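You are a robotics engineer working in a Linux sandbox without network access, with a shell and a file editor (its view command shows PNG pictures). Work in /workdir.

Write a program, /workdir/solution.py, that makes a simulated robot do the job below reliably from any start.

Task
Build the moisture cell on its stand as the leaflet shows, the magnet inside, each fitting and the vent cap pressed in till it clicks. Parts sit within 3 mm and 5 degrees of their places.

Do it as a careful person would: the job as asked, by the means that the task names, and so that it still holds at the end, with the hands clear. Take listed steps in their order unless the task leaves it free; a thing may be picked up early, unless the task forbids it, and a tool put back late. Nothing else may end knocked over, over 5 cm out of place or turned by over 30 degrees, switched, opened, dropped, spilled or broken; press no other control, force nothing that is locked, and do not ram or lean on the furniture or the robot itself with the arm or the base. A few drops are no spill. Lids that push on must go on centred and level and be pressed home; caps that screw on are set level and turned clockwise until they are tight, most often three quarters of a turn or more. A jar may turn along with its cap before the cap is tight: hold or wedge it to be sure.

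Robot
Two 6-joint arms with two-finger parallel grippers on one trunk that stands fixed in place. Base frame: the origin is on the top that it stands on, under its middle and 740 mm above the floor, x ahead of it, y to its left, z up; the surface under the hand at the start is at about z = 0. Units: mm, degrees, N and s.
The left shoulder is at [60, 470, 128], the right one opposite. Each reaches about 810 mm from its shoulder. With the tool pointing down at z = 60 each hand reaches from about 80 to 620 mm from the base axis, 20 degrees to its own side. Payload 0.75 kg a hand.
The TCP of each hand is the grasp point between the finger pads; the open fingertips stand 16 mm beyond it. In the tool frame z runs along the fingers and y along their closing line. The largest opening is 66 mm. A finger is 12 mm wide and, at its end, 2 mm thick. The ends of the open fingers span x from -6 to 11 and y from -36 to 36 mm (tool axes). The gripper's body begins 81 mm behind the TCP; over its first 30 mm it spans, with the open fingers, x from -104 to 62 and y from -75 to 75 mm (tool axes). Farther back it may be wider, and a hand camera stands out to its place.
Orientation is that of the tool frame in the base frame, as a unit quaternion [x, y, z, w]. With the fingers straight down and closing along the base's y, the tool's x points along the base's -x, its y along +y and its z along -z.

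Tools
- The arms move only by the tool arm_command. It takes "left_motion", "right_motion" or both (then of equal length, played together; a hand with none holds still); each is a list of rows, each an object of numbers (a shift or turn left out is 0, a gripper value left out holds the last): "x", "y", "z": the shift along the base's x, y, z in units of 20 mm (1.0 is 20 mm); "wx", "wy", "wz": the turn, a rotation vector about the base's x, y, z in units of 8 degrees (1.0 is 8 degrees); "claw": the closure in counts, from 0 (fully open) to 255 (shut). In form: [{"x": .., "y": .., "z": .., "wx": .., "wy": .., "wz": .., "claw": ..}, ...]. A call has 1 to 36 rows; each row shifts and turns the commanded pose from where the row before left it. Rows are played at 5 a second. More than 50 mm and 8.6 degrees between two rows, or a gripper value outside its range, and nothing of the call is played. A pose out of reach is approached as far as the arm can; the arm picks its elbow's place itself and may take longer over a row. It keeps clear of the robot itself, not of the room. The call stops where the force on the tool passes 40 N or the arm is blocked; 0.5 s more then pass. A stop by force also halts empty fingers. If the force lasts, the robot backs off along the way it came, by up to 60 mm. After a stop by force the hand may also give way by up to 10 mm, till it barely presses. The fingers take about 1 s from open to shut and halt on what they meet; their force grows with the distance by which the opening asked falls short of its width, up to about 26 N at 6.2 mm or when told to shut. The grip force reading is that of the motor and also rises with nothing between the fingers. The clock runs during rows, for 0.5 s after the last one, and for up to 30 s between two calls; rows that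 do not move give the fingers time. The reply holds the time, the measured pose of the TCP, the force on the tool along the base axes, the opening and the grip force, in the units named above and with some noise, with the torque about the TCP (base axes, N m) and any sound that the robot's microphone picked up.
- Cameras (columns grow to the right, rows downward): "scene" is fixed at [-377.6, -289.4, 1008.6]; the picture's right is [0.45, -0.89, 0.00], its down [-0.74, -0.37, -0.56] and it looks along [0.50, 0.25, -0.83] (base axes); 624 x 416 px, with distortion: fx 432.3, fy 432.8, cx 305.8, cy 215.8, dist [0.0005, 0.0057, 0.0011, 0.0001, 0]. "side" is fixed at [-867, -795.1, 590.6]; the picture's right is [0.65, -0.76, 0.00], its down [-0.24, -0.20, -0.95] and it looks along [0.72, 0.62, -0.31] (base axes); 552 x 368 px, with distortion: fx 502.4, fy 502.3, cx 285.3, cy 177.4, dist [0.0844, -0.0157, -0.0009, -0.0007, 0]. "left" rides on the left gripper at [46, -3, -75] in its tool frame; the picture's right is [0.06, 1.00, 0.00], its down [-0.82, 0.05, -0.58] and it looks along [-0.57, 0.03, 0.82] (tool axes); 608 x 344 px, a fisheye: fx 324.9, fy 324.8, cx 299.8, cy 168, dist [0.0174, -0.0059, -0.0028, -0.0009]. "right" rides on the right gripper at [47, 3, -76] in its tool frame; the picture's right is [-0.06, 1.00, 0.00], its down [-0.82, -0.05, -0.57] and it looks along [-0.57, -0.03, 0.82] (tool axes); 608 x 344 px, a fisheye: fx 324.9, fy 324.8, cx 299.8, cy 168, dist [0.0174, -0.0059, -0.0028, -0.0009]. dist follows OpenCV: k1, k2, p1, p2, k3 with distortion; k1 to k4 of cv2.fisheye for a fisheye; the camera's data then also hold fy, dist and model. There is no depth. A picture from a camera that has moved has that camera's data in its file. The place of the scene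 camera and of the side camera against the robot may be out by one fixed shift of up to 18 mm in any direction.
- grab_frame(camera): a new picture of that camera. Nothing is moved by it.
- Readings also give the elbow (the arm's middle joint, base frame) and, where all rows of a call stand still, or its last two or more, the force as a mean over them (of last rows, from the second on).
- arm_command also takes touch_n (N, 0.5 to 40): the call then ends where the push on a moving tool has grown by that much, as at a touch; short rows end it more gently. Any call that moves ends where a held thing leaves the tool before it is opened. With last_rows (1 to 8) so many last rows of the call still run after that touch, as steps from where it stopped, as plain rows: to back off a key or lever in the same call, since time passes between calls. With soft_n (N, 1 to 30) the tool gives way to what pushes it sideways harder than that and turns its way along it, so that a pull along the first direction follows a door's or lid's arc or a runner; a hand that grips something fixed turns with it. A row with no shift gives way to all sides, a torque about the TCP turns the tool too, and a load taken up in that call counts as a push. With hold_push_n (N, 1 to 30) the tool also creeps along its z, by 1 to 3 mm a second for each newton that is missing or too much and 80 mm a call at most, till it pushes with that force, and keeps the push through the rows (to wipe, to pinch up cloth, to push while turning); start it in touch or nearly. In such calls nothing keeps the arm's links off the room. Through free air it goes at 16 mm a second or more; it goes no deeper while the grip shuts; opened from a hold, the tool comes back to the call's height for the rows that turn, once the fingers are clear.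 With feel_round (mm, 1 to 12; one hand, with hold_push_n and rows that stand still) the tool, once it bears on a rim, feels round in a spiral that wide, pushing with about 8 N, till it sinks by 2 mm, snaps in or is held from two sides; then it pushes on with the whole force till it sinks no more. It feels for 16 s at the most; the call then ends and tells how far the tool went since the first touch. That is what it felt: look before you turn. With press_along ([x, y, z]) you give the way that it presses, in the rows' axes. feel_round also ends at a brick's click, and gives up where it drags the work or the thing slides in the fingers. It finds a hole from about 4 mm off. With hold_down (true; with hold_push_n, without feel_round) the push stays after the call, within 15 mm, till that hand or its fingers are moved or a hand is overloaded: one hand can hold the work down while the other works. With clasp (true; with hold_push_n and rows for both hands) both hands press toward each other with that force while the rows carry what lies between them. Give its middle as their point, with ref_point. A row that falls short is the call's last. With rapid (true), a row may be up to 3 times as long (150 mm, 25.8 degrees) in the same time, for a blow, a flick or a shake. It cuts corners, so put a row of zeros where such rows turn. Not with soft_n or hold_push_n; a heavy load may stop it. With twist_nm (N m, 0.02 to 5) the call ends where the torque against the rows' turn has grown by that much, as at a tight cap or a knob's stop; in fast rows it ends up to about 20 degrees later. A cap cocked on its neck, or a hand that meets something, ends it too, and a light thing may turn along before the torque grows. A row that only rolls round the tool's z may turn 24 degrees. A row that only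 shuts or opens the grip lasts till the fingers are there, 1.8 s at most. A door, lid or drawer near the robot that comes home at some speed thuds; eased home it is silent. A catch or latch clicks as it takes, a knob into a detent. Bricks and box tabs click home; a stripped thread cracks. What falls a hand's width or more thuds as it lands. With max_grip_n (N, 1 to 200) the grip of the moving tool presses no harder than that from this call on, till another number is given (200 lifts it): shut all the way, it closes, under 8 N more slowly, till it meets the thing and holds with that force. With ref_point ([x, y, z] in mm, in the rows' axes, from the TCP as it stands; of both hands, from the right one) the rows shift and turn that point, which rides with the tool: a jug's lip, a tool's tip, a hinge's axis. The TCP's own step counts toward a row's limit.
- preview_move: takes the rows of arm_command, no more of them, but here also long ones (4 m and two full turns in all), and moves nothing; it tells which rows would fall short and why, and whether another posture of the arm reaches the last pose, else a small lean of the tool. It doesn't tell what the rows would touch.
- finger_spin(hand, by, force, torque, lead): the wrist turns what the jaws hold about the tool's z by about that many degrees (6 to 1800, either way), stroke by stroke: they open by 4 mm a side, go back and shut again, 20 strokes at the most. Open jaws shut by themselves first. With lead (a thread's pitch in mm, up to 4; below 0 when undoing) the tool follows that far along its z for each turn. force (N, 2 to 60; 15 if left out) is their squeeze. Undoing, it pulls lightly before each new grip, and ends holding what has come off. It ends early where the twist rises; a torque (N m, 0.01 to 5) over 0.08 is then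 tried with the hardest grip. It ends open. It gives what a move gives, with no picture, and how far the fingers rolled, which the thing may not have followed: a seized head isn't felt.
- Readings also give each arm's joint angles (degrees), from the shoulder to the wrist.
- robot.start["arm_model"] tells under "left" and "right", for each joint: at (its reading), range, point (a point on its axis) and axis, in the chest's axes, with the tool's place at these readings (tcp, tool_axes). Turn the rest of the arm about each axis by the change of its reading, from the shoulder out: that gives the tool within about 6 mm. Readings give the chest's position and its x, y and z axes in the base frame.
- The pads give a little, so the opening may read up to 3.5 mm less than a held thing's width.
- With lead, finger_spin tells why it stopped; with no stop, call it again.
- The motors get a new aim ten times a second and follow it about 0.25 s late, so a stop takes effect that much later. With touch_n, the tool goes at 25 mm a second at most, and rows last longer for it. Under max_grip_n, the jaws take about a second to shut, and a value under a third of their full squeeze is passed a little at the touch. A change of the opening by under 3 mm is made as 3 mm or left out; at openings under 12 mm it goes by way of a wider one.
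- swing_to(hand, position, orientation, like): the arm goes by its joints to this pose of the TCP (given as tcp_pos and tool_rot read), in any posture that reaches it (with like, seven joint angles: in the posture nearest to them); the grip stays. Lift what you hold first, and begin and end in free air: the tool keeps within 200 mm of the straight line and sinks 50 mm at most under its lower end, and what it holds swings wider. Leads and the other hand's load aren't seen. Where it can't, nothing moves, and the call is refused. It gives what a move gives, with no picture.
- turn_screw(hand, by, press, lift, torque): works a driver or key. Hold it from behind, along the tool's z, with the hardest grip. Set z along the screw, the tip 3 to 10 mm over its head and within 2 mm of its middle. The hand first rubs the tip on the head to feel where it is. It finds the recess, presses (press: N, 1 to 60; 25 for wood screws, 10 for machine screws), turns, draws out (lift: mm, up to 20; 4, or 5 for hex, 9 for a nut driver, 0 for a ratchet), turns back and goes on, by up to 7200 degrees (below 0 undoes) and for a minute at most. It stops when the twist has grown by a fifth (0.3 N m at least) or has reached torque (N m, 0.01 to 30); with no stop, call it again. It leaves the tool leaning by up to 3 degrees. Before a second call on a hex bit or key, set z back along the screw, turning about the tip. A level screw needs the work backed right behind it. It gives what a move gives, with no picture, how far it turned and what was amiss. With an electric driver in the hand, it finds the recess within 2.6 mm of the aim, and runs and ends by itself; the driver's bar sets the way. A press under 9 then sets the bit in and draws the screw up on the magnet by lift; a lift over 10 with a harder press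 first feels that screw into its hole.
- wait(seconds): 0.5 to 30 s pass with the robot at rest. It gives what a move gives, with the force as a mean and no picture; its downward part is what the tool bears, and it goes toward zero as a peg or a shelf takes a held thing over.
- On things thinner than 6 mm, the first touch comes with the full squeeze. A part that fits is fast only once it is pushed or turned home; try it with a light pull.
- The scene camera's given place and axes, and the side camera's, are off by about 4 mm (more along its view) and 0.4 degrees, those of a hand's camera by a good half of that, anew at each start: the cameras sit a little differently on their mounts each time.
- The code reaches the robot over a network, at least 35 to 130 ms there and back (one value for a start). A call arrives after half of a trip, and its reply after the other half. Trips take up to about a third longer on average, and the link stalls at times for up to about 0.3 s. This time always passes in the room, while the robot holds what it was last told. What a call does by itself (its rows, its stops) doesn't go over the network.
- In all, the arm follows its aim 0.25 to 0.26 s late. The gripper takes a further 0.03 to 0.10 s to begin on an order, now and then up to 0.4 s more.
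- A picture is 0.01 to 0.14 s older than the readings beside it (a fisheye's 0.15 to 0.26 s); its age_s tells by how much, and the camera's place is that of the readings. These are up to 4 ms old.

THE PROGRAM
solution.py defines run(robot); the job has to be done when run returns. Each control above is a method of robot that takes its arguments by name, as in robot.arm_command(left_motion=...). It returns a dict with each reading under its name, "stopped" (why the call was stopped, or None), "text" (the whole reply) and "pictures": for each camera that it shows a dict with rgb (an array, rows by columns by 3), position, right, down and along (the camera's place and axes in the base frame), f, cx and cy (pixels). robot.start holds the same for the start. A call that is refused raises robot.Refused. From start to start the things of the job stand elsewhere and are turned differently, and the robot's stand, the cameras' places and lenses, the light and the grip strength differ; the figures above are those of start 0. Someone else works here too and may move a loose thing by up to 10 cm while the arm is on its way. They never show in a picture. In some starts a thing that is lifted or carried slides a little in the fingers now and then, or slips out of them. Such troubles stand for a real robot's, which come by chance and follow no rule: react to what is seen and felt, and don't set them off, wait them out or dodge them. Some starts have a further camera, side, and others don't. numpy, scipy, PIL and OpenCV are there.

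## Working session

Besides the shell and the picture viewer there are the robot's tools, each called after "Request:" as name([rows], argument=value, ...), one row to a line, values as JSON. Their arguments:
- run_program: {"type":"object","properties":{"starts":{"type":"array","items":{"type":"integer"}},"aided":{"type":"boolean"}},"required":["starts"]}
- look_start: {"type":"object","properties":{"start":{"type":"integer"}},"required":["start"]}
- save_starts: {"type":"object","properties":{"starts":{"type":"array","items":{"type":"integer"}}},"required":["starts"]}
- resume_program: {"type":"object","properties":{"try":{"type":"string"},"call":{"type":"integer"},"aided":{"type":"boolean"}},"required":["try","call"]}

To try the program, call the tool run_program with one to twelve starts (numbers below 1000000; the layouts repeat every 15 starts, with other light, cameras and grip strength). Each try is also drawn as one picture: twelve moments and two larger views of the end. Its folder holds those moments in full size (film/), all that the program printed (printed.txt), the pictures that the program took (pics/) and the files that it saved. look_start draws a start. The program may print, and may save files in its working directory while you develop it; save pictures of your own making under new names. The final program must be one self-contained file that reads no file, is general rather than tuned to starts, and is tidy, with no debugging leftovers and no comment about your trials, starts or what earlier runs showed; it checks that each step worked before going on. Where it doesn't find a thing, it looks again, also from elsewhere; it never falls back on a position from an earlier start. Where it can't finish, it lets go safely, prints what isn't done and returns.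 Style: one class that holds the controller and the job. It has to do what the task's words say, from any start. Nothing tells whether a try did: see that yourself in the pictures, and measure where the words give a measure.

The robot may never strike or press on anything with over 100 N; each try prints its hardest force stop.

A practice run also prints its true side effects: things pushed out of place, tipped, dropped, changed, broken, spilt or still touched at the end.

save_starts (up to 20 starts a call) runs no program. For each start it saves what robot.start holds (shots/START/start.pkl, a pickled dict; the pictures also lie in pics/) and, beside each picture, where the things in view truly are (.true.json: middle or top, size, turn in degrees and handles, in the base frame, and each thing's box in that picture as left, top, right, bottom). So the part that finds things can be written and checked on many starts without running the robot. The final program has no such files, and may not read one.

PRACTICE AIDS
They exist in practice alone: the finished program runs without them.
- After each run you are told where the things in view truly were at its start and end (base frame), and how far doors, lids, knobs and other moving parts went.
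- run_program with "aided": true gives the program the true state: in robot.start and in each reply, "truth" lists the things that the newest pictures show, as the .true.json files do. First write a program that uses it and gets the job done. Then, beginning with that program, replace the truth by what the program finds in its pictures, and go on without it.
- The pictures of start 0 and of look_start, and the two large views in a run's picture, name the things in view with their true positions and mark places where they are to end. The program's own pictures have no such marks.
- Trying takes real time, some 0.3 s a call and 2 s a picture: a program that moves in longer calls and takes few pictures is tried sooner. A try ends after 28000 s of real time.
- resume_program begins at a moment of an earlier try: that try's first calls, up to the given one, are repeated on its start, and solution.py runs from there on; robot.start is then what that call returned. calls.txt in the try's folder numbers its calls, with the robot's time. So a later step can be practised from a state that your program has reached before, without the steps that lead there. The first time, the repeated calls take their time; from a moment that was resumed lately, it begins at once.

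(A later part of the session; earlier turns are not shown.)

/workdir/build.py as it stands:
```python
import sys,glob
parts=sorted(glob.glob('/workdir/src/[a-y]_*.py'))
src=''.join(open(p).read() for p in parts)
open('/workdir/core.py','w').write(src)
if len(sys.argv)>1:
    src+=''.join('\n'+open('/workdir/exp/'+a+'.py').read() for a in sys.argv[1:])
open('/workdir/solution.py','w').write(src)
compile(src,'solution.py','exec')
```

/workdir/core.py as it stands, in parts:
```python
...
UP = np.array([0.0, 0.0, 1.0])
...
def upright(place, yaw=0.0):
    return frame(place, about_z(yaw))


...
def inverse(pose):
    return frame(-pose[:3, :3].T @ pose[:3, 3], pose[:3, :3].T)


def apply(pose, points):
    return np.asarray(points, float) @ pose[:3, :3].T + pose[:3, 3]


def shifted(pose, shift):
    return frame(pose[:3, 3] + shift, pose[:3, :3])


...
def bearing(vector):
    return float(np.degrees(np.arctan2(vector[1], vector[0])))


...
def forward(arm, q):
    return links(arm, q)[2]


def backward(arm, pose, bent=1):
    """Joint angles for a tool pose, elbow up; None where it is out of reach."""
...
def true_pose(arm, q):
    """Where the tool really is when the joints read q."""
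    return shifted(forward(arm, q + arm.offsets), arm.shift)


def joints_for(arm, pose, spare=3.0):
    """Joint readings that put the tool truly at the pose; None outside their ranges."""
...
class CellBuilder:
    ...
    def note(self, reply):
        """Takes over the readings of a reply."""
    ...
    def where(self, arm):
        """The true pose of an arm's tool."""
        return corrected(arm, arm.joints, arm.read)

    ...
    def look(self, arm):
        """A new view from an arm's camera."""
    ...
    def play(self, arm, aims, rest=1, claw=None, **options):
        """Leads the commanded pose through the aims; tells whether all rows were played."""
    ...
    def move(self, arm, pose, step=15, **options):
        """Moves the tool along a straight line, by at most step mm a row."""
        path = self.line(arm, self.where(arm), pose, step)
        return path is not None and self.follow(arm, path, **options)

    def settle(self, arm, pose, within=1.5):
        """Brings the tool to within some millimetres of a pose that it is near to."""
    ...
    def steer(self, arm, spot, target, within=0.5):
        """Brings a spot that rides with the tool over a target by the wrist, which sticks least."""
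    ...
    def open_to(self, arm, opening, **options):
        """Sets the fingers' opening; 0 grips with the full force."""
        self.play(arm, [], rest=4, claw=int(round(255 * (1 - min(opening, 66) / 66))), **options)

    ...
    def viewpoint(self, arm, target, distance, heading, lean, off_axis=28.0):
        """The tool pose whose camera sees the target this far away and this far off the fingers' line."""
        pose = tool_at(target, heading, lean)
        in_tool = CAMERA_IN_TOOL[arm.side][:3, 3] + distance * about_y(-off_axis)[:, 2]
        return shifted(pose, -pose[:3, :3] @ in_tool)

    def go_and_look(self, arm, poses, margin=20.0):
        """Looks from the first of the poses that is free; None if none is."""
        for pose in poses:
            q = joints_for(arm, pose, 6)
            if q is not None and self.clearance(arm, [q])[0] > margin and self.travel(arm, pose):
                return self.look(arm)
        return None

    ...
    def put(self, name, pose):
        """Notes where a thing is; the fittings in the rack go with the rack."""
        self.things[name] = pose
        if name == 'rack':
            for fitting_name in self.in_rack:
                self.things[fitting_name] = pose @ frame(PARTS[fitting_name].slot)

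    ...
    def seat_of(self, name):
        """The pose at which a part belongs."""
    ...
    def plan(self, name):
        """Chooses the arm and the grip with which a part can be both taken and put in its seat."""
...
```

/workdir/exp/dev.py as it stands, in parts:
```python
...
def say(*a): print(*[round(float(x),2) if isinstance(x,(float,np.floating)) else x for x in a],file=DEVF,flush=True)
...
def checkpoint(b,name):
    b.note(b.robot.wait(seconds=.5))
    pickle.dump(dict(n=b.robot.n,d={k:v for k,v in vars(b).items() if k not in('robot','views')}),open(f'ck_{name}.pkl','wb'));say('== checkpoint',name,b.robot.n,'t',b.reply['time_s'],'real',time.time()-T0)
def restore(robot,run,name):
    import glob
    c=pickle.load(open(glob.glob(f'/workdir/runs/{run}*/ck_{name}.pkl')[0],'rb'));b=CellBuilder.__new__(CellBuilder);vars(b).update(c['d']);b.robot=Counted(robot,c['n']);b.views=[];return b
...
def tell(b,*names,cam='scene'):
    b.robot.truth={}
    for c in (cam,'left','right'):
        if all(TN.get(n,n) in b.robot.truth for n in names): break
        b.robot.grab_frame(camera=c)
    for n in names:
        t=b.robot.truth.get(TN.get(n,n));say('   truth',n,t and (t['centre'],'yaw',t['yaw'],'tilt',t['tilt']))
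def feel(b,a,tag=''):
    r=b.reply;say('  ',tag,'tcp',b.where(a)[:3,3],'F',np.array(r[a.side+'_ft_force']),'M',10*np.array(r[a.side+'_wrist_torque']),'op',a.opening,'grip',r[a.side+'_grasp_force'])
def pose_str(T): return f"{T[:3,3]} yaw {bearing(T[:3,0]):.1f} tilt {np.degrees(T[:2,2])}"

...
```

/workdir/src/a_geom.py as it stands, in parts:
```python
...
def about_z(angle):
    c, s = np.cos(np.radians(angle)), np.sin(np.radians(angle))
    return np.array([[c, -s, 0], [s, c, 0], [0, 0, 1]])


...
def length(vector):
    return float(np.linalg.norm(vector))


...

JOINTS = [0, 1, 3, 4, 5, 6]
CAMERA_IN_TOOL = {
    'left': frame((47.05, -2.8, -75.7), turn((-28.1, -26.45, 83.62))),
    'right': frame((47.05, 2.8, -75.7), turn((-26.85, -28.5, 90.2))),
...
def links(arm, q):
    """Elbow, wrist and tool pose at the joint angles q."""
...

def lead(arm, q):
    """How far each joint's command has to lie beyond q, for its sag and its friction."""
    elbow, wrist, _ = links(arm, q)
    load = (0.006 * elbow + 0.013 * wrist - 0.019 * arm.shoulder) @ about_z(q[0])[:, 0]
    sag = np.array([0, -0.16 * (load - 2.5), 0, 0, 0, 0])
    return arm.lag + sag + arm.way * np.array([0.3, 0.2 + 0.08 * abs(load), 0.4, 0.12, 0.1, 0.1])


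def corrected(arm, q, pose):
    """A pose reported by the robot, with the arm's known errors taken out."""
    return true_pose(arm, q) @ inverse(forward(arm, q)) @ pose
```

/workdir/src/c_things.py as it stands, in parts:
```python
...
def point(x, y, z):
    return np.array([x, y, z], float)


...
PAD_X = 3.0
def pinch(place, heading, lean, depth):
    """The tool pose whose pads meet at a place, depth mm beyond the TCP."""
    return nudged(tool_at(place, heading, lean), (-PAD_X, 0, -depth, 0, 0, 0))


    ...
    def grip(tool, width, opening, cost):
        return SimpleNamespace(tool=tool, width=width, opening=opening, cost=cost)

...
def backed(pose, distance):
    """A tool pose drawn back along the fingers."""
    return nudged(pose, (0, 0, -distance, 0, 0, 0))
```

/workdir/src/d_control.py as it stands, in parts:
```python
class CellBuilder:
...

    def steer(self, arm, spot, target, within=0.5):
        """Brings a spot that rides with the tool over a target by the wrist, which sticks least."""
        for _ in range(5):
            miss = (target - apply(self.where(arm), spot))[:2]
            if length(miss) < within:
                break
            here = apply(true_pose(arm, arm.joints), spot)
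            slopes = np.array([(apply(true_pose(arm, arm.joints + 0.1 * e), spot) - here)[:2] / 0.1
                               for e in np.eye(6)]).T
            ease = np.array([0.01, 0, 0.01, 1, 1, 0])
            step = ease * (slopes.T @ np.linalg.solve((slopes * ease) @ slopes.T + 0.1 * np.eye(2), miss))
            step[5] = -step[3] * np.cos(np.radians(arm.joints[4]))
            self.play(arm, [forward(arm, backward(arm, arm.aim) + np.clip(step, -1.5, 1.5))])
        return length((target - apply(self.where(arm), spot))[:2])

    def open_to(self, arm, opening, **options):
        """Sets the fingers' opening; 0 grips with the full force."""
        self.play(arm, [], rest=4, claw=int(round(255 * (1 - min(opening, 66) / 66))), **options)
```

View /workdir/v/m.png

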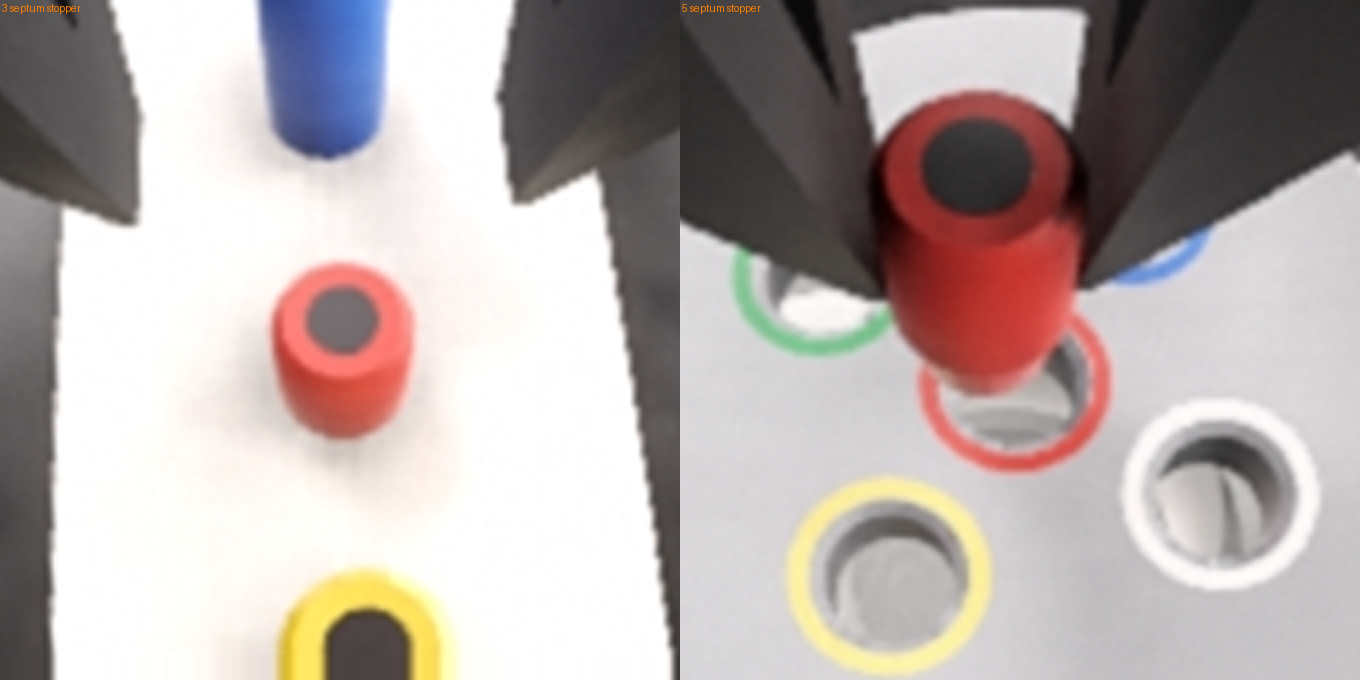

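```bash
cd /workdir && cat > exp/e7.py <<'E'
STIFF=np.array([.75,4.6,4,1.4,2.5,.18])
def give(a,q,spot,force):
    here=apply(true_pose(a,q),spot)
    J=np.array([(apply(true_pose(a,q+.1*e),spot)-here)/np.radians(.1) for e in np.eye(6)])
    return J@force/1000/STIFF
def run(robot):
    b=restore(robot,'014','redhover');L,R=b.arms['left'],b.arms['right'];a=R
    name=b.tag='septum stopper';a.grasp=inverse(a.grip.tool)
    seat=upright(b.seat_of(name)[:3,3],bearing((b.where(a)@a.grasp)[:3,0]));tool=seat@inverse(a.grasp)
    b.settle(a,shifted(tool,UP*16),1);spot=apply(a.grasp,(0,0,-12))
    say(b.steer(a,spot,seat[:3,3]));feel(b,a,'hover');tell(b,name);say('  believed',pose_str(b.where(a)@a.grasp));b.look(a)
    for dz in (9,4,0):
        b.move(a,shifted(tool,UP*dz),3,learn=False);feel(b,a,f'down{dz}');say('  believed',pose_str(b.where(a)@a.grasp))
    tell(b,name);b.look(a)
    q=backward(a,a.aim);g=joints_for(a,tool);f0=0
    for f in (5,10,15,20,25,30):
        ok=b.play(a,[forward(a,q+give(a,g,spot,-UP*x)) for x in np.linspace(f0,f,4)[1:]],rest=3);f0=f
        feel(b,a,f'press{f}');say('  believed',pose_str(b.where(a)@a.grasp),'dq',a.joints-g,np.array(b.reply.get('right_mean force',0)))
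        if not ok: break
    tell(b,name,'lid');b.look(a)
    b.play(a,[forward(a,q+give(a,g,spot,-UP*x)) for x in np.linspace(f0,0,5)[1:]],rest=3);feel(b,a,'relaxed')
    b.open_to(a,26);a.load=None;b.put(name,seat);b.move(a,backed(tool,55),8);tell(b,name);b.look(a)
    checkpoint(b,'red')
E
python3 build.py dev e7
```

```text
(no output)
```

Request:
resume_program(try="014_start1", call=177, aided=true)

```text
start 1: the program ran to its end; ended at 352 s after 27 calls; force stops 0; side effects: none; picture: runs/015_start1/film.png
truly, at the start (base frame, mm): titration vessel middle [162.0, 133.0, 43.0], turned -59.0 degrees; cell lid middle [39.0, 287.0, 14.0], turned 179.0 degrees; stirring magnet middle [-3.0, -192.0, 4.0], turned 91.0 degrees; septum stopper middle [169.0, -194.0, 96.0], turned 82.0 degrees; dosing tip middle [153.0, -306.0, 78.0], turned 82.0 degrees; drain tip middle [163.0, -231.0, 72.0], turned 82.0 degrees; platinum electrode middle [174.0, -157.0, 85.0], turned 82.0 degrees; drying tube middle [158.0, -269.0, 128.0], turned 82.0 degrees; vent cap middle [246.0, -259.0, 12.0], turned 63.0 degrees; fitting holder middle [163.0, -231.0, 46.0], turned -98.0 degrees; leaflet middle [451.0, 220.0, 133.0], turned -70.0 degrees; small parts holder middle [60.0, -225.0, 11.0], turned -90.0 degrees; bottle cap middle [725.0, 507.0, 227.0], turned -93.0 degrees
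truly, at the end (base frame, mm): titration vessel middle [155.0, 0.0, 105.0], turned -65.0 degrees; cell lid middle [173.0, 0.0, 154.0], turned -90.0 degrees; stirring magnet middle [157.0, 3.0, 70.0], turned -73.0 degrees; septum stopper middle [156.0, 0.0, 165.0], turned 93.0 degrees; dosing tip middle [153.0, -306.0, 78.0], turned 82.0 degrees; drain tip middle [163.0, -231.0, 72.0], turned 82.0 degrees; platinum electrode middle [174.0, -157.0, 85.0], turned 82.0 degrees; drying tube middle [158.0, -269.0, 128.0], turned 82.0 degrees; vent cap middle [246.0, -259.0, 12.0], turned 63.0 degrees; fitting holder middle [163.0, -231.0, 46.0], turned -98.0 degrees; small parts holder middle [60.0, -225.0, 11.0], turned -90.0 degrees; leaflet middle [451.0, 220.0, 133.0], turned -70.0 degrees
```

```bash
cd /workdir && cat runs/015_start1/dev.txt; grep -i -n "sound\|click\|hear" runs/015_start1/texts.txt
```

```text
0.92
   hover tcp [ 146.4    0.9  200.5] F [ 0.8  8.0  1.1] M [-1.1 -0.3 -0.5] op 14.2 grip 30.9
   truth septum stopper ([154.0, -1.0, 181.0], 'yaw', 94.0, 'tilt', 0)
  believed [145.7  -1.9 177.5] yaw 79.1 tilt [ 0.4 -0.5]
   down9 tcp [147.9  -0.5 195.4] F [-0.4 -3.9  3.5] M [ 0.4  0.6  0.2] op 14.2 grip 31.4
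  believed [147.4  -3.4 172.4] yaw 79.1 tilt [-0.1 -0.1]
   down4 tcp [ 148.2    1.2  194.7] F [  0.3   2.8  12.0] M [-3.0  0.8 -0.7] op 14.2 grip 30.9
  believed [147.7  -1.5 171.7] yaw 79.2 tilt [-0.1 -0.6]
   down0 tcp [ 148.1    1.7  194.4] F [  0.7   4.4  13.5] M [-3.1  0.7  1.1] op 14.2 grip 30.9
  believed [147.8  -0.6 171.3] yaw 79.2 tilt [-0.5 -1.4]
   truth septum stopper ([156.0, -1.0, 175.0], 'yaw', 94.0, 'tilt', 6)
   press5 tcp [ 148.1    2.0  193.9] F [  0.8   4.0  16.2] M [-2.7  0.5 -0.1] op 14.2 grip 31.3
  believed [147.8  -0.3 170.9] yaw 79.2 tilt [-0.5 -1.6] dq [-0.0 -1.0 -0.3 -0.2 -0.4 -0.0] [  0.4   2.6  16.9]
   press10 tcp [ 148.0    3.4  192.5] F [  0.9   4.5  20.3] M [-2.2  0.2  0.5] op 14.2 grip 30.7
  believed [ 147.7    1.2  169.4] yaw 79.2 tilt [-0.5 -1.7] dq [ 0.0 -0.8 -0.3 -0.2 -0.7  0.0] [  0.8   4.6  19.6]
   press15 tcp [ 147.8    3.4  191.7] F [  0.7   3.2  21.1] M [-1.3  0.2  0.4] op 14.2 grip 30.6
  believed [ 147.4    1.2  168.6] yaw 79.2 tilt [-0.5 -1.7] dq [ 0.1 -0.8 -0.1 -0.2 -0.9  0.1] [  0.8   2.7  21.6]
   press20 tcp [ 147.5    4.1  187.1] F [  0.1   2.7  22.4] M [-0.5 -0.5  0.8] op 14.2 grip 31.1
  believed [ 147.2    1.6  164.0] yaw 79.4 tilt [-0.6 -1.2] dq [ 0.2 -0.3 -0.1 -0.4 -1.0 -0.0] [  0.5   3.8  22.2]
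   press25 tcp [ 147.0    3.4  178.0] F [  2.0   6.4  23.4] M [-1.1  0.4  0.5] op 14.2 grip 30.8
  believed [ 146.5    0.4  154.9] yaw 79.4 tilt [-0.3  0.0] dq [ 0.2  0.5  0.3 -0.3 -0.9 -0.0] [  1.5   6.4  23.9]
   press30 tcp [ 146.9    3.0  176.4] F [  0.7   2.0  22.8] M [ 2.1  1.5  0.5] op 14.2 grip 31.8
  believed [146.4  -0.0 153.4] yaw 79.4 tilt [-0.2  0.1] dq [ 0.2  0.5  0.7 -0.2 -1.1 -0.0] [  1.2   3.5  24.2]
   truth septum stopper ([155.0, 1.0, 170.0], 'yaw', 94.0, 'tilt', 19)
   truth lid ([172.0, -2.0, 155.0], 'yaw', -87.0, 'tilt', 1)
   relaxed tcp [ 146.7    1.6  177.0] F [ 0.3  0.8 -0.2] M [ 1.3  0.1  0.2] op 14.2 grip 31.4
   truth septum stopper ([156.0, 0.0, 165.0], 'yaw', 93.0, 'tilt', 0)
== checkpoint red 204 t 351.8 real 97.9
```

```bash
cd /workdir && cat > exp/e8.py <<'E'
STIFF=np.array([.75,4.6,4,1.4,2.5,.18])
def give(a,q,spot,force):
    here=apply(true_pose(a,q),spot)
    J=np.array([(apply(true_pose(a,q+.1*e),spot)-here)/np.radians(.1) for e in np.eye(6)])
    return J@force/1000/STIFF
def run(robot):
    b=restore(robot,'015','red');L,R=b.arms['left'],b.arms['right'];a=R
    name=b.tag='septum stopper';top=apply(b.things[name],UP*20)
    b.open_to(a,0)
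    tool=pinch(top,bearing(-b.where(a)[:3,0]),0,16);spot=point(PAD_X,0,16)
    b.move(a,shifted(tool,UP*6),6);b.steer(a,spot,top);feel(b,a,'hover');b.look(a)
    b.move(a,shifted(tool,UP*1),3,learn=False);feel(b,a,'touch')
    q=backward(a,a.aim);g=a.joints;f0=0
    for f in (5,10,15,20,25,30,20,10,0):
        ok=b.play(a,[forward(a,q+give(a,g,spot,-UP*x)) for x in np.linspace(f0,f,4)[1:]],rest=3);f0=f
        feel(b,a,f'press{f}');say('      tip',apply(b.where(a),spot)-top,'dq',10*(a.joints-g),np.array(b.reply.get('right_mean force',0)))
        if not ok: break
    tell(b,name,'lid')
    b.move(a,backed(tool,55),8);b.look(a)
    checkpoint(b,'red')
    name=b.tag='drying tube';plan=b.plan(name);a=plan.arm
    b.open_to(a,66)
    for lean,d in ((0,130),(20,130),(40,130),(0,100)):
        b.go_and_look(a,[b.viewpoint(a,apply(b.things[name],UP*70),d,h,lean,22) for h in (20,-10,50,80)],8)
    b.tag='cap'
    for lean,d in ((0,130),(25,130),(45,140)):
        b.go_and_look(a,[b.viewpoint(a,apply(b.things['vent cap'],UP*5),d,h,lean,22) for h in (20,-10,50,80)],8)
E
python3 build.py dev e8
```

```text
(no output)
```

Request:
resume_program(try="015_start1", call=204, aided=true)

```text
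start 1: the program ran to its end; ended at 405 s after 28 calls; force stops 0; side effects: none; picture: runs/016_start1/film.png
truly, at the start (base frame, mm): titration vessel middle [162.0, 133.0, 43.0], turned -59.0 degrees; cell lid middle [39.0, 287.0, 14.0], turned 179.0 degrees; stirring magnet middle [-3.0, -192.0, 4.0], turned 91.0 degrees; septum stopper middle [169.0, -194.0, 96.0], turned 82.0 degrees; dosing tip middle [153.0, -306.0, 78.0], turned 82.0 degrees; drain tip middle [163.0, -231.0, 72.0], turned 82.0 degrees; platinum electrode middle [174.0, -157.0, 85.0], turned 82.0 degrees; drying tube middle [158.0, -269.0, 128.0], turned 82.0 degrees; vent cap middle [246.0, -259.0, 12.0], turned 63.0 degrees; fitting holder middle [163.0, -231.0, 46.0], turned -98.0 degrees; leaflet middle [451.0, 220.0, 133.0], turned -70.0 degrees; small parts holder middle [60.0, -225.0, 11.0], turned -90.0 degrees; bottle cap middle [725.0, 507.0, 227.0], turned -93.0 degrees
truly, at the end (base frame, mm): titration vessel middle [155.0, 1.0, 105.0], turned -67.0 degrees; cell lid middle [173.0, 1.0, 154.0], turned -91.0 degrees; stirring magnet middle [158.0, 3.0, 70.0], turned -76.0 degrees; septum stopper middle [163.0, 22.0, 168.0], turned 159.0 degrees; dosing tip middle [153.0, -306.0, 78.0], turned 82.0 degrees; drain tip middle [163.0, -231.0, 72.0], turned 82.0 degrees; platinum electrode middle [174.0, -157.0, 85.0], turned 82.0 degrees; drying tube middle [158.0, -269.0, 128.0], turned 82.0 degrees; vent cap middle [246.0, -259.0, 12.0], turned 63.0 degrees; fitting holder middle [163.0, -231.0, 46.0], turned -98.0 degrees; small parts holder middle [60.0, -225.0, 11.0], turned -90.0 degrees; leaflet middle [451.0, 220.0, 133.0], turned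 -70.0 degrees
```

```bash
cd /workdir && cat runs/016_start1/dev.txt; grep -i -n "sound\|click\|hear" runs/016_start1/texts.txt;  python3 off.py 016 -s 0.75 -c 3
```

```text
   hover tcp [ 147.3    0.4  205.2] F [ 1.0  9.9  2.2] M [-0.7 -0.2 -0.2] op 0.0 grip 22.2
   touch tcp [ 146.6    1.6  200.7] F [ 2.1  6.9  1.8] M [-0.7  0.3  0.2] op 0.0 grip 22.7
   press5 tcp [ 145.8    0.1  196.2] F [ 1.2  6.0  1.6] M [-0.8 -0.1  0.7] op 0.0 grip 22.3
      tip [-1.3 -0.8 -0.9] dq [ 0.8 -0.8 10.0 -0.3 -4.3  0.9] [ 1.1  5.6  2.0]
   press10 tcp [145.3  -1.0 192.2] F [ 1.5  2.7  1.0] M [ 0.0  0.0  0.5] op 0.0 grip 22.5
      tip [-1.7 -2.0 -4.9] dq [ 1.1 -1.6 19.1 -0.5 -9.4  1.4] [ 1.1  3.1  1.3]
   press15 tcp [144.8  -2.8 188.7] F [ 0.5  3.2  2.5] M [-0.9  0.6  0.6] op 0.0 grip 22.1
      tip [-2.3 -4.1 -8.4] dq [ 2.3  0.1 23.1 -2.7 -7.0  4.2] [ 1.1  2.4  2.3]
   press20 tcp [144.5  -2.8 184.1] F [ 1.2 -2.8  0.1] M [ 0.2  0.3  0.5] op 0.0 grip 22.2
      tip [ -2.7  -4.3 -12.9] dq [ 2.5  5.6 23.1 -2.3 -5.2  1.9] [-0.1 -2.9  0.0]
   press25 tcp [144.6  -3.1 179.4] F [-0.1  0.3  3.0] M [-0.6  0.3  0.2] op 0.0 grip 22.1
      tip [ -2.5  -4.8 -17.5] dq [ 2.4 10.0 24.9 -2.7 -5.0  1.9] [ 0.2  0.6  2.4]
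   press30 tcp [144.5  -3.6 175.7] F [-1.0 -5.4  3.7] M [ 0.3  0.4  0.4] op 0.0 grip 22.3
      tip [ -2.7  -5.5 -21.2] dq [ 1.9 15.5 23.6 -1.6 -0.9  1.5] [-0.7 -5.8  3.8]
   press20 tcp [144.4  -2.2 175.9] F [ 0.6  3.7  1.4] M [-0.8  0.1 -0.1] op 0.0 grip 22.5
      tip [ -2.8  -4.0 -21.0] dq [ 1.9 15.4 23.0 -0.5 -4.3  1.5] [ 0.3  4.3  0.8]
   press10 tcp [144.7  -0.9 182.2] F [ 1.2  3.7 -0.6] M [-0.6 -0.2  0.3] op 0.0 grip 22.2
      tip [ -2.5  -2.4 -14.8] dq [ 2.0 11.6 17.0 -0.8 -3.4  1.5] [ 0.4  2.8 -1.9]
   press0 tcp [ 144.6    0.0  194.1] F [-0.2  2.3 -1.7] M [-0.3  0.1 -0.1] op 0.0 grip 23.0
      tip [-2.5 -1.1 -3.0] dq [ 2.3  2.2  9.2 -0.7 -1.7  2.4] [ 0.2  1.6 -1.9]
   truth septum stopper ([163.0, 22.0, 168.0], 'yaw', 159.0, 'tilt', 90)
   truth lid ([173.0, 1.0, 154.0], 'yaw', -91.0, 'tilt', 0)
== checkpoint red 221 t 379.9 real 72.11
```

View /workdir/v/m.png

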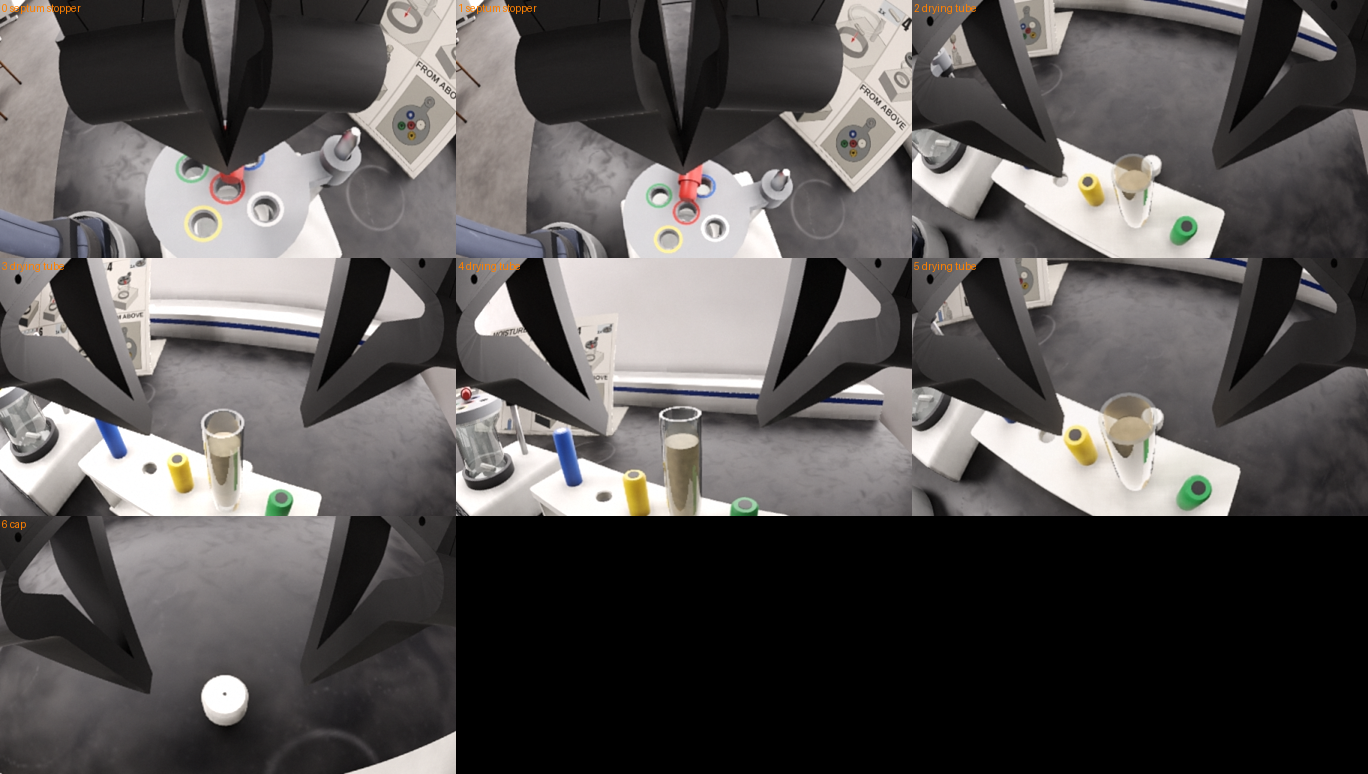

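```bash
cd /workdir && python3 - <<'E'
s=open('src/a_geom.py').read()
s=s.replace('''def lead(arm, q):
    """How far each joint's command has to lie beyond q, for its sag and its friction."""
    elbow, wrist, _ = links(arm, q)
    load = (0.006 * elbow + 0.013 * wrist - 0.019 * arm.shoulder) @ about_z(q[0])[:, 0]
    sag = np.array([0, -0.16 * (load - 2.5), 0, 0, 0, 0])
    return arm.lag + sag + arm.way * np.array([0.3, 0.2 + 0.08 * abs(load), 0.4, 0.12, 0.1, 0.1])
''','''def lead(arm, q):
    """How far each joint's command has to lie beyond q, for its sag and its friction."""
    elbow, wrist, _ = links(arm, q)
    load = (0.006 * elbow + 0.013 * wrist - 0.019 * arm.shoulder) @ about_z(q[0])[:, 0]
    sag = np.array([0, -0.16 * (load - 2.5), 0, 0, 0, 0])
    return arm.lag + sag + arm.way * np.array([0.3, 0.2 + 0.08 * abs(load), 0.4, 0.12, 0.1, 0.1])


def levers(arm, q, spot):
    """How far a spot that rides with the tool goes for one degree of each joint."""
    here = apply(true_pose(arm, q), spot)
    return np.array([(apply(true_pose(arm, q + 0.1 * e), spot) - here) / 0.1 for e in np.eye(6)]).T
''')
s=s.replace("JOINTS = [0, 1, 3, 4, 5, 6]\n","JOINTS = [0, 1, 3, 4, 5, 6]\nSTIFFNESS = np.array([0.75, 4.6, 4.0, 1.4, 2.5, 0.18])     # N m a degree\n")
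open('src/a_geom.py','w').write(s)
s=open('src/d_control.py').read()
a=s.index('    def steer(');b=s.index('    def open_to')
s=s[:a]+'''    def creep(self, arm, spot, target, drop=0.0):
        """One small step: down by drop, and by the wrist, which sticks least, to bring a spot over a target."""
        slopes = levers(arm, arm.joints, spot)[:2]
        miss = (target - apply(self.where(arm), spot))[:2]
        ease = np.array([0.005, 0, 0, 1, 1, 0])
        step = ease * (slopes.T @ np.linalg.solve((slopes * ease) @ slopes.T + 0.1 * np.eye(2), miss))
        step = np.clip(step, -1.5, 1.5)
        step[5] = -step[3] * np.cos(np.radians(arm.joints[4]))
        step += backward(arm, shifted(arm.read, -UP * drop)) - arm.joints
        before = lead(arm, arm.joints)
        arm.way = np.where(abs(step) > 0.06, np.sign(step), arm.way)
        return self.play(arm, [forward(arm, backward(arm, arm.aim) + step + lead(arm, arm.joints) - before)])

    def steer(self, arm, spot, target, within=0.5):
        """Brings a spot that rides with the tool over a target."""
        for _ in range(6):
            if length((target - apply(self.where(arm), spot))[:2]) < within:
                break
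            self.creep(arm, spot, target)

'''+s[b:]
open('src/d_control.py','w').write(s)
E
cat > exp/e9.py <<'E'
def lower(b,a,spot,goal,step=1.5):
    h=apply(b.where(a),spot)[2]
    for k in range(30):
        here=apply(b.where(a),spot);say('     ',10*(here-goal),'lag',here[2]-h,'F',np.array(b.reply[a.side+'_ft_force']),'e',10*(backward(a,a.aim)-a.joints))
        if here[2]<goal[2]+.5: return True
        if here[2]-h>5: return False
        h-=step;b.creep(a,spot,goal,step)
def press(b,a,name,top):
    b.open_to(a,0)
    tool=pinch(top,bearing(-b.where(a)[:3,0]),0,16);spot=point(PAD_X,0,16)
    b.move(a,shifted(tool,UP*7),6);b.steer(a,spot,top);feel(b,a,'hover');b.look(a)
    lower(b,a,spot,top-UP*8,2)
    q=backward(a,a.aim);g=a.joints;f0=0;give=np.degrees(levers(a,g,spot)[2])/-1000/STIFFNESS
    for f in (5,10,15,20,25,15,5,0):
        ok=b.play(a,[forward(a,q+give*x) for x in np.linspace(f0,f,4)[1:]],rest=3);f0=f
        feel(b,a,f'press{f}');say('      tip',apply(b.where(a),spot)-top,'dq',10*(a.joints-g),np.array(b.reply.get('right_mean force',0)))
        if not ok: break
    tell(b,name,'lid')
    b.move(a,backed(tool,55),8);b.look(a)
def run(robot):
    b=restore(robot,'014','redhover');L,R=b.arms['left'],b.arms['right'];a=R
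    name=b.tag='septum stopper';a.grasp=inverse(a.grip.tool)
    seat=upright(b.seat_of(name)[:3,3],bearing((b.where(a)@a.grasp)[:3,0]));tool=seat@inverse(a.grasp)
    b.move(a,shifted(tool,UP*30),6)
    b.move(a,shifted(tool,UP*18),4);spot=apply(a.grasp,(0,0,-12))
    b.steer(a,spot,seat[:3,3]);feel(b,a,'hover');tell(b,name);say('  believed',pose_str(b.where(a)@a.grasp));b.look(a)
    ok=lower(b,a,spot,apply(seat,UP*-10));tell(b,name);b.look(a)
    if ok:
        b.open_to(a,26);a.load=None;b.put(name,seat);b.move(a,backed(tool,30),8);tell(b,name);b.look(a)
        press(b,a,name,apply(seat,UP*20))
        checkpoint(b,'red')
E
python3 build.py dev e9
```

```text
(no output)
```

Request:
resume_program(try="014_start1", call=177, aided=true)

```text
start 1: the program ran to its end; ended at 381 s after 55 calls; force stops 0; side effects: none; picture: runs/017_start1/film.png
truly, at the start (base frame, mm): titration vessel middle [162.0, 133.0, 43.0], turned -59.0 degrees; cell lid middle [39.0, 287.0, 14.0], turned 179.0 degrees; stirring magnet middle [-3.0, -192.0, 4.0], turned 91.0 degrees; septum stopper middle [169.0, -194.0, 96.0], turned 82.0 degrees; dosing tip middle [153.0, -306.0, 78.0], turned 82.0 degrees; drain tip middle [163.0, -231.0, 72.0], turned 82.0 degrees; platinum electrode middle [174.0, -157.0, 85.0], turned 82.0 degrees; drying tube middle [158.0, -269.0, 128.0], turned 82.0 degrees; vent cap middle [246.0, -259.0, 12.0], turned 63.0 degrees; fitting holder middle [163.0, -231.0, 46.0], turned -98.0 degrees; leaflet middle [451.0, 220.0, 133.0], turned -70.0 degrees; small parts holder middle [60.0, -225.0, 11.0], turned -90.0 degrees; bottle cap middle [725.0, 507.0, 227.0], turned -93.0 degrees
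truly, at the end (base frame, mm): titration vessel middle [155.0, -1.0, 105.0], turned -64.0 degrees; cell lid middle [172.0, -1.0, 154.0], turned -88.0 degrees; stirring magnet middle [157.0, 2.0, 70.0], turned -73.0 degrees; septum stopper middle [155.0, -1.0, 164.0], turned 80.0 degrees; dosing tip middle [153.0, -306.0, 78.0], turned 82.0 degrees; drain tip middle [163.0, -231.0, 72.0], turned 82.0 degrees; platinum electrode middle [174.0, -157.0, 85.0], turned 82.0 degrees; drying tube middle [158.0, -269.0, 128.0], turned 82.0 degrees; vent cap middle [246.0, -259.0, 12.0], turned 63.0 degrees; fitting holder middle [163.0, -231.0, 46.0], turned -98.0 degrees; small parts holder middle [60.0, -225.0, 11.0], turned -90.0 degrees; leaflet middle [451.0, 220.0, 133.0], turned -70.0 degrees
```

```bash
cd /workdir && cat runs/017_start1/dev.txt; grep -i -n "sound\|click\|hear" runs/017_start1/texts.txt
```

```text
   hover tcp [146.3  -1.4 205.7] F [ 0.0 -2.9 -2.9] M [ 0.3 -1.1  0.1] op 14.5 grip 31.0
   truth septum stopper ([154.0, -3.0, 186.0], 'yaw', 80.0, 'tilt', 0)
  believed [145.9  -4.3 182.7] yaw 79.4 tilt [-0.3 -0.3]
      [ -5.1 -21.6 195.8] lag 0.0 F [ 0.0 -2.9 -2.9] e [ 2.4 -7.9 -8.8  0.3  1.8  0.9]
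      [   0.5    9.4  197.3] lag 1.65 F [-0.1 -0.2 -0.8] e [ 2.6 -7.9 -5.7 -0.6 -0.7  1.1]
      [   0.7   20.3  177.0] lag 1.12 F [ 1.7  7.1  1.7] e [ 2.5 -8.8 -5.2 -0.9  3.7  0.9]
      [ -6.0  -9.8 142.4] lag -0.83 F [ 1.6  7.9  2.2] e [ 2.1 -9.0 -8.6 -3.5  6.1  0.5]
      [  1.0  -8.9 141.3] lag 0.55 F [ 0.2  0.5 -0.6] e [ 2.1 -9.7 -4.9 -2.9 -1.5  0.7]
      [   5.0   10.5  143.2] lag 2.24 F [ 0.4  4.2  1.5] e [ 1.9 -9.2 -2.5  0.6 -0.8  0.6]
      [  3.2   4.9  85.7] lag -2.01 F [ 1.5  7.2  1.7] e [  2.2  -9.5 -10.1   0.7   7.4   0.6]
      [-4.9 -3.0 73.1] lag -1.76 F [ 1.4  8.9  2.4] e [  2.1  -9.0 -10.4  -0.3   6.8   1.4]
      [  5.2   6.9  70.7] lag -0.51 F [ 1.0  6.2  1.6] e [  2.4 -10.3  -6.0  -2.3   4.4   1.8]
      [-4.5 -3.6 58.2] lag -0.26 F [ 2.1  7.9  2.0] e [ 1.7 -9.9 -6.1  0.5  3.6  0.3]
      [-5.3 -0.7 52.9] lag 0.71 F [ 1.7  6.4  2.0] e [ 1.6 -9.1 -5.5 -2.9  2.7  0.2]
      [ 3.1 -0.5 21.8] lag -0.89 F [ 1.6  7.9  1.4] e [  1.4 -10.0  -7.2  -1.7   4.3   0.9]
      [-7.4 -2.8 11.2] lag -0.46 F [ 2.0  4.2  0.5] e [  1.4 -10.0  -6.4  -0.9   2.5  -0.1]
      [  2.1  -2.6 -16.2] lag -1.69 F [ 1.2  7.7  2.4] e [ 1.3 -9.4 -9.7 -2.5  5.2 -0.2]
   truth septum stopper ([155.0, -2.0, 165.0], 'yaw', 80.0, 'tilt', 1)
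   truth septum stopper ([155.0, -2.0, 165.0], 'yaw', 80.0, 'tilt', 0)
   hover tcp [ 147.1    0.9  205.3] F [ 1.4  5.7  0.2] M [ 0.8 -0.2 -0.1] op 0.0 grip 24.6
      [ -0.0  -0.0 161.4] lag 0.0 F [ 1.4  5.7  0.2] e [  2.5 -12.8  -5.4  -0.8   5.8  -0.2]
      [   0.3    1.1  162.2] lag 2.08 F [ 1.0  6.0  2.2] e [  2.2 -12.9  -1.3  -0.1   0.7   1.2]
      [  0.9  -1.1 141.4] lag 2.0 F [ 1.3  7.5  2.9] e [  2.6 -13.2  -1.0  -0.8   0.1   0.7]
      [ -1.1  -1.6 113.7] lag 1.23 F [ 1.8  3.8  1.5] e [  2.3 -14.3  -0.6  -0.4  -1.0   1.4]
      [ -0.8   0.5 103.5] lag 2.21 F [ 1.3  7.9  2.2] e [  2.0 -14.3   1.2   0.1  -2.4   1.1]
      [-1.8 -0.6 81.5] lag 2.01 F [ 1.9  9.0  3.4] e [  1.9 -13.9   0.3  -0.1  -1.8   1.0]
      [-2.8 -2.7 80.9] lag 3.94 F [ 1.9  8.8  3.9] e [  1.9 -10.7  -1.1  -0.7  -0.6   1.0]
      [-2.4 -2.1 80.8] lag 5.93 F [ 2.6  6.0  5.9] e [ 1.8 -6.0 -5.0 -0.9  3.4  0.8]
   press5 tcp [146.2  -0.3 197.3] F [ 0.2  1.1  6.2] M [ 1.2  0.1  0.4] op 0.0 grip 24.3
      tip [-0.8 -0.8  0.1] dq [-0.0 -5.3  8.4  1.1 -7.1 -0.5] [ 0.9  3.5  7.8]
   press10 tcp [146.1  -0.3 197.2] F [ 0.1  1.9  9.5] M [-1.1  0.1 -0.4] op 0.0 grip 24.2
      tip [-0.8 -0.8  0.0] dq [ 0.1 -5.4  8.7  1.1 -7.4 -0.4] [ 0.1  1.0  9.2]
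   press15 tcp [146.0  -0.2 197.0] F [-1.1 -2.3 12.1] M [ 0.4 -0.3  0.2] op 0.0 grip 24.6
      tip [-1.0 -0.8 -0.1] dq [ 0.3 -2.5  4.3  0.9 -2.6 -0.3] [-0.3 -2.6 11.5]
   call 224 {} {'heard': 'snap'}
   press20 tcp [ 146.4    0.1  196.3] F [-0.1  0.0 16.5] M [-0.6  0.9  0.7] op 0.0 grip 24.7
      tip [-0.6 -0.4 -0.9] dq [-0.1 -3.0  6.6  1.0 -6.0  0.1] [-0.1 -0.6 16.6]
   press25 tcp [ 146.3    0.0  196.2] F [-0.4 -1.8 19.1] M [-0.8  0.1 -0.2] op 0.0 grip 24.9
      tip [-0.7 -0.5 -1.0] dq [-0.0 -3.3  7.3  1.0 -6.4  0.2] [ 0.6 -1.2 19.9]
   press15 tcp [146.4  -0.1 196.3] F [  0.1   1.4  12.6] M [-0.3  0.1  0.1] op 0.0 grip 23.9
      tip [-0.6 -0.7 -0.8] dq [-0.1 -2.1  5.2  0.9 -3.8  0.0] [  0.6   1.1  13.0]
   press5 tcp [146.6  -0.1 196.4] F [-0.5  1.9  5.5] M [ 0.1  0.9  0.2] op 0.0 grip 24.2
      tip [-0.3 -0.7 -0.7] dq [ 0.0 -1.4  3.8  0.0 -2.4  0.1] [ 0.4  2.7  5.5]
   press0 tcp [146.1  -1.3 196.5] F [-0.8 -4.2 -2.8] M [ 1.1 -0.5  0.3] op 0.0 grip 24.2
      tip [-0.9 -2.0 -0.7] dq [ 0.1 -2.4  5.3  0.6 -0.4 -0.6] [-0.3 -3.2 -1.0]
   truth septum stopper ([155.0, -1.0, 164.0], 'yaw', 80.0, 'tilt', 0)
   truth lid ([172.0, -1.0, 154.0], 'yaw', -88.0, 'tilt', 0)
== checkpoint red 232 t 381.3 real 65.05
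867:heard: snap
```

```bash
cd /workdir && cat >> off.py <<'E'
E
python3 - <<'E'
import pickle,numpy as np
np.set_printoptions(precision=2,suppress=True,linewidth=200,floatmode='fixed',sign=' ')
f=open('/workdir/runs/017_start1/plays.pkl','rb');P=[]
while True:
    try:P.append(pickle.load(f))
    except EOFError:break
for a,b in zip(P,P[1:36]):
    print(b['n'],'daim',b['aim']-a['aim'],'dq',b['q']-a['q'],np.array(b['F']))
E
sed -n 20,45p runs/017_start1/texts.txt | cut -c1-200
```

```text
179 daim [ 0.71 -0.63  3.21 -0.40 -2.75 -0.04] dq [ 0.24 -1.13  3.94 -0.54 -3.25 -0.06] [ 2.10  9.00  2.30]
180 daim [ 0.00  0.00  0.00  0.36 -0.19  0.01] dq [-0.01 -0.19  0.40  0.52 -0.50 -0.22] [ 2.30  8.90  2.10]
181 daim [-0.00  0.00  0.00 -0.59 -0.07 -0.02] dq [ 0.03 -0.18  0.13 -0.64 -0.16  0.08] [ 2.00  8.30  2.20]
182 daim [ 0.00 -0.00  0.00  0.44 -0.06  0.01] dq [ 0.02 -0.07 -0.13  0.21  0.63  0.02] [-0.20 -2.80 -3.00]
183 daim [-0.00  0.00 -0.00 -0.04 -0.58 -0.00] dq [ 0.03  0.10 -0.39  0.22 -0.51 -0.11] [ 0.10  2.30  0.00]
184 daim [-0.00  0.00  0.00 -0.56  0.49 -0.01] dq [-0.01 -0.04  0.07 -0.65 -0.08  0.11] [ 1.90  7.80  2.30]
185 daim [ 0.00 -0.00  0.00  0.57  0.30  0.01] dq [ 0.01 -0.07 -0.04  0.35  0.87  0.02] [ 0.00 -2.90 -2.90]
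188 daim [-0.00 -0.04  0.35 -0.03 -1.05  0.01] dq [-0.03 -0.04  0.03  0.06 -0.80 -0.01] [-0.10 -0.20 -0.80]
189 daim [-0.00 -0.04  0.35 -0.03 -0.09  0.01] dq [ 0.02  0.05  0.30  0.01 -0.52  0.03] [ 1.70  7.10  1.70]
190 daim [-0.00 -0.04  0.35 -0.31  0.38  0.01] dq [ 0.04 -0.02  0.69 -0.06  0.14  0.05] [ 1.60  7.90  2.20]
191 daim [-0.00 -0.03  0.34 -0.10 -0.77  0.01] dq [-0.00  0.04 -0.04 -0.16 -0.01 -0.01] [ 0.20  0.50 -0.60]
192 daim [ 0.00 -0.03  0.34  0.30 -0.51  0.01] dq [ 0.02 -0.09  0.10 -0.04 -0.59  0.02] [ 0.40  4.20  1.50]
193 daim [ 0.00 -0.03  0.34  0.07 -0.03  0.01] dq [-0.02  0.00  1.10  0.07 -0.85  0.01] [ 1.50  7.20  1.70]
194 daim [ 0.00 -0.02  0.33  0.05 -0.17  0.01] dq [ 0.00 -0.07  0.35  0.15 -0.11 -0.07] [ 1.40  8.90  2.40]
195 daim [-0.00 -0.02  0.32 -0.34 -0.39  0.01] dq [-0.02  0.10 -0.12 -0.15 -0.16 -0.03] [ 1.00  6.20  1.60]
196 daim [ 0.00 -0.02  0.32  0.33 -0.11  0.01] dq [ 0.06 -0.06  0.34  0.06 -0.03  0.16] [ 2.10  7.90  2.00]
197 daim [-0.00 -0.02  0.32 -0.33 -0.40  0.01] dq [ 0.01 -0.10  0.26  0.01 -0.32  0.02] [ 1.70  6.40  2.00]
198 daim [-0.00 -0.02  0.32 -0.12 -0.34  0.01] dq [ 0.02  0.07  0.48 -0.25 -0.49 -0.06] [ 1.60  7.90  1.40]
199 daim [ 0.00 -0.02  0.31  0.32 -0.29  0.01] dq [ 0.00 -0.02  0.23  0.23 -0.11  0.10] [ 2.00  4.20  0.50]
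200 daim [-0.00 -0.01  0.31 -0.40 -0.39  0.01] dq [ 0.00 -0.07  0.64 -0.24 -0.66  0.02] [ 1.20  7.70  2.40]
203 daim [ 0.00  0.00  0.00  0.00  0.00  0.00] dq [ 0.10 -0.10  0.13 -0.24 -0.12  0.10] [ 1.18  5.90  1.11]
204 daim [-0.66  2.58 -8.45  0.84  7.32 -0.12] dq [-0.28  1.50 -8.08  0.68  7.35  0.01] [-1.50 -7.70 -3.50]
207 daim [ 0.00  0.00  0.00  0.00  0.00  0.00] dq [-0.23  0.17 -0.27  0.50  0.12 -0.33] [-1.82 -7.60 -3.26]
208 daim [ 0.54 -1.90  3.25 -0.13 -2.32 -0.16] dq [ 0.18 -0.08  1.84 -0.26 -1.53  0.10] [ 1.70  9.20  2.60]
209 daim [-0.00  0.00  0.00 -0.14  0.34 -0.01] dq [ 0.01 -0.39  0.64  0.01 -0.41 -0.05] [ 1.80  9.10  2.10]
210 daim [-0.00  0.00  0.00 -0.18 -0.30 -0.01] dq [ 0.01 -0.00 -0.02 -0.00  0.02  0.01] [ 0.90  2.80 -0.30]
211 daim [-0.00  0.00  0.00 -0.21 -0.10 -0.02] dq [-0.05 -0.03  0.09 -0.39 -0.33 -0.08] [ 1.00  7.60  2.20]
212 daim [ 0.00  0.00 -0.00  0.52  0.34  0.02] dq [ 0.02 -0.03  0.03  0.24  0.10 -0.05] [ 1.40  5.70  0.20]
214 daim [-0.00 -0.06  0.48  0.00 -0.62  0.01] dq [ 0.03 -0.05  0.07 -0.07 -0.11 -0.13] [ 1.00  6.00  2.20]
215 daim [ 0.00 -0.06  0.47  0.00 -0.39  0.01] dq [-0.05 -0.03  0.44  0.08 -0.33  0.06] [ 1.30  7.50  2.90]
216 daim [ 0.00 -0.05  0.47  0.03 -0.44  0.01] dq [ 0.03  0.06  0.43 -0.01 -0.33 -0.05] [ 1.80  3.80  1.50]
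217 daim [-0.00 -0.05  0.46 -0.02 -0.46  0.01] dq [ 0.04 -0.05  0.28 -0.08 -0.31  0.04] [ 1.30  7.90  2.20]
218 daim [-0.00 -0.04  0.46 -0.02 -0.40  0.01] dq [ 0.01 -0.08  0.55  0.00 -0.47  0.02] [ 1.90  9.00  3.40]
219 daim [-0.00 -0.04  0.45 -0.04 -0.43  0.01] dq [-0.00 -0.36  0.59  0.02 -0.55  0.01] [ 1.90  8.80  3.90]
220 daim [-0.00 -0.04  0.44 -0.06 -0.49  0.01] dq [ 0.02 -0.52  0.83 -0.04 -0.88  0.03] [ 2.60  6.00  5.90]
chest position: [-0.1, -0.2, 128.1]
chest axes: [[1.0, 0.0, 0.0], [0.0, 1.0, 0.0], [0.0, 0.0, 1.0]]
--- 179 arm_command
time_s: 322.9
left_tcp_pos: [256.6, 476.8, 331.1]
left_tool_rot: [-0.028, 0.999, 0.036, 0.01]
left_ft_force: [1.3, -0.5, 1.7]
left_wrist_torque: [-0.04, 0.01, -0.02]
left_opening: 35.5
left_grasp_force: 0.1
left_joint angles: [2.3, -27.6, 0.0, 96.3, -4.5, 110.4, 3.8]
left_elbow: [-26.0, 473.0, 420.9]
right_tcp_pos: [151.1, 12.1, 203.1]
right_tool_rot: [-0.626, 0.779, 0.003, 0.027]
right_ft_force: [2.1, 9.0, 2.3]
right_wrist_torque: [-0.09, -0.04, -0.06]
right_opening: 14.5
right_grasp_force: 30.7
right_joint angles: [80.0, 25.6, 0.0, 58.7, -1.8, 93.2, 2.3]
right_elbow: [92.0, -288.9, 372.9]
right joints allow a turn about the tool's z of: [170.0, -170.0]
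chest position: [-0.1, -0.2, 128.1]
chest axes: [[1.0, 0.0, 0.0], [0.0, 1.0, 0.0], [0.0, 0.0, 1.0]]
--- 180 arm_command
time_s: 323.9
left_tcp_pos: [256.6, 476.8, 331.1]
```

```bash
cd /workdir && cat > exp/e10.py <<'E'
def run(robot):
    b=restore(robot,'017','red');L,R=b.arms['left'],b.arms['right'];a=R
    spot=point(3,0,30);T=b.where(a);b.move(a,shifted(T,UP*70),10);b.move(a,shifted(T,UP*50),6)
    def rec(tag,fn,n):
        p0=apply(b.where(a),spot);q0=a.joints;c0=backward(a,a.aim);say(tag)
        for k in range(n):
            fn(k);say('  ',(10*(apply(b.where(a),spot)-p0)).round().astype(int),(100*(a.joints-q0-backward(a,a.aim)+c0)).round().astype(int),np.array(b.reply['right_ft_force']).round().astype(int))
    dq=lambda j,d:b.play(a,[forward(a,backward(a,a.aim)+np.eye(6)[j]*d)])
    rec('hold',lambda k:b.play(a,[]),8)
    rec('hold4',lambda k:b.play(a,[],rest=5),5)
    rec('wait',lambda k:b.note(b.robot.wait(seconds=1)),3)
    rec('z',lambda k:b.play(a,[shifted(a.aim,-UP*1.5)]),10)
    rec('z3rows',lambda k:b.play(a,[shifted(a.aim,-UP*x) for x in (1,2,3)],rest=2),7)
    rec('z3 norest',lambda k:b.play(a,[shifted(a.aim,-UP*x) for x in (1,2,3)],rest=0),7)
    rec('pitch',lambda k:dq(4,.2 if k<6 else -.2),12)
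    rec('roll',lambda k:dq(3,.2 if k<6 else -.2),12)
E
python3 build.py dev e10
```

```text
(no output)
```

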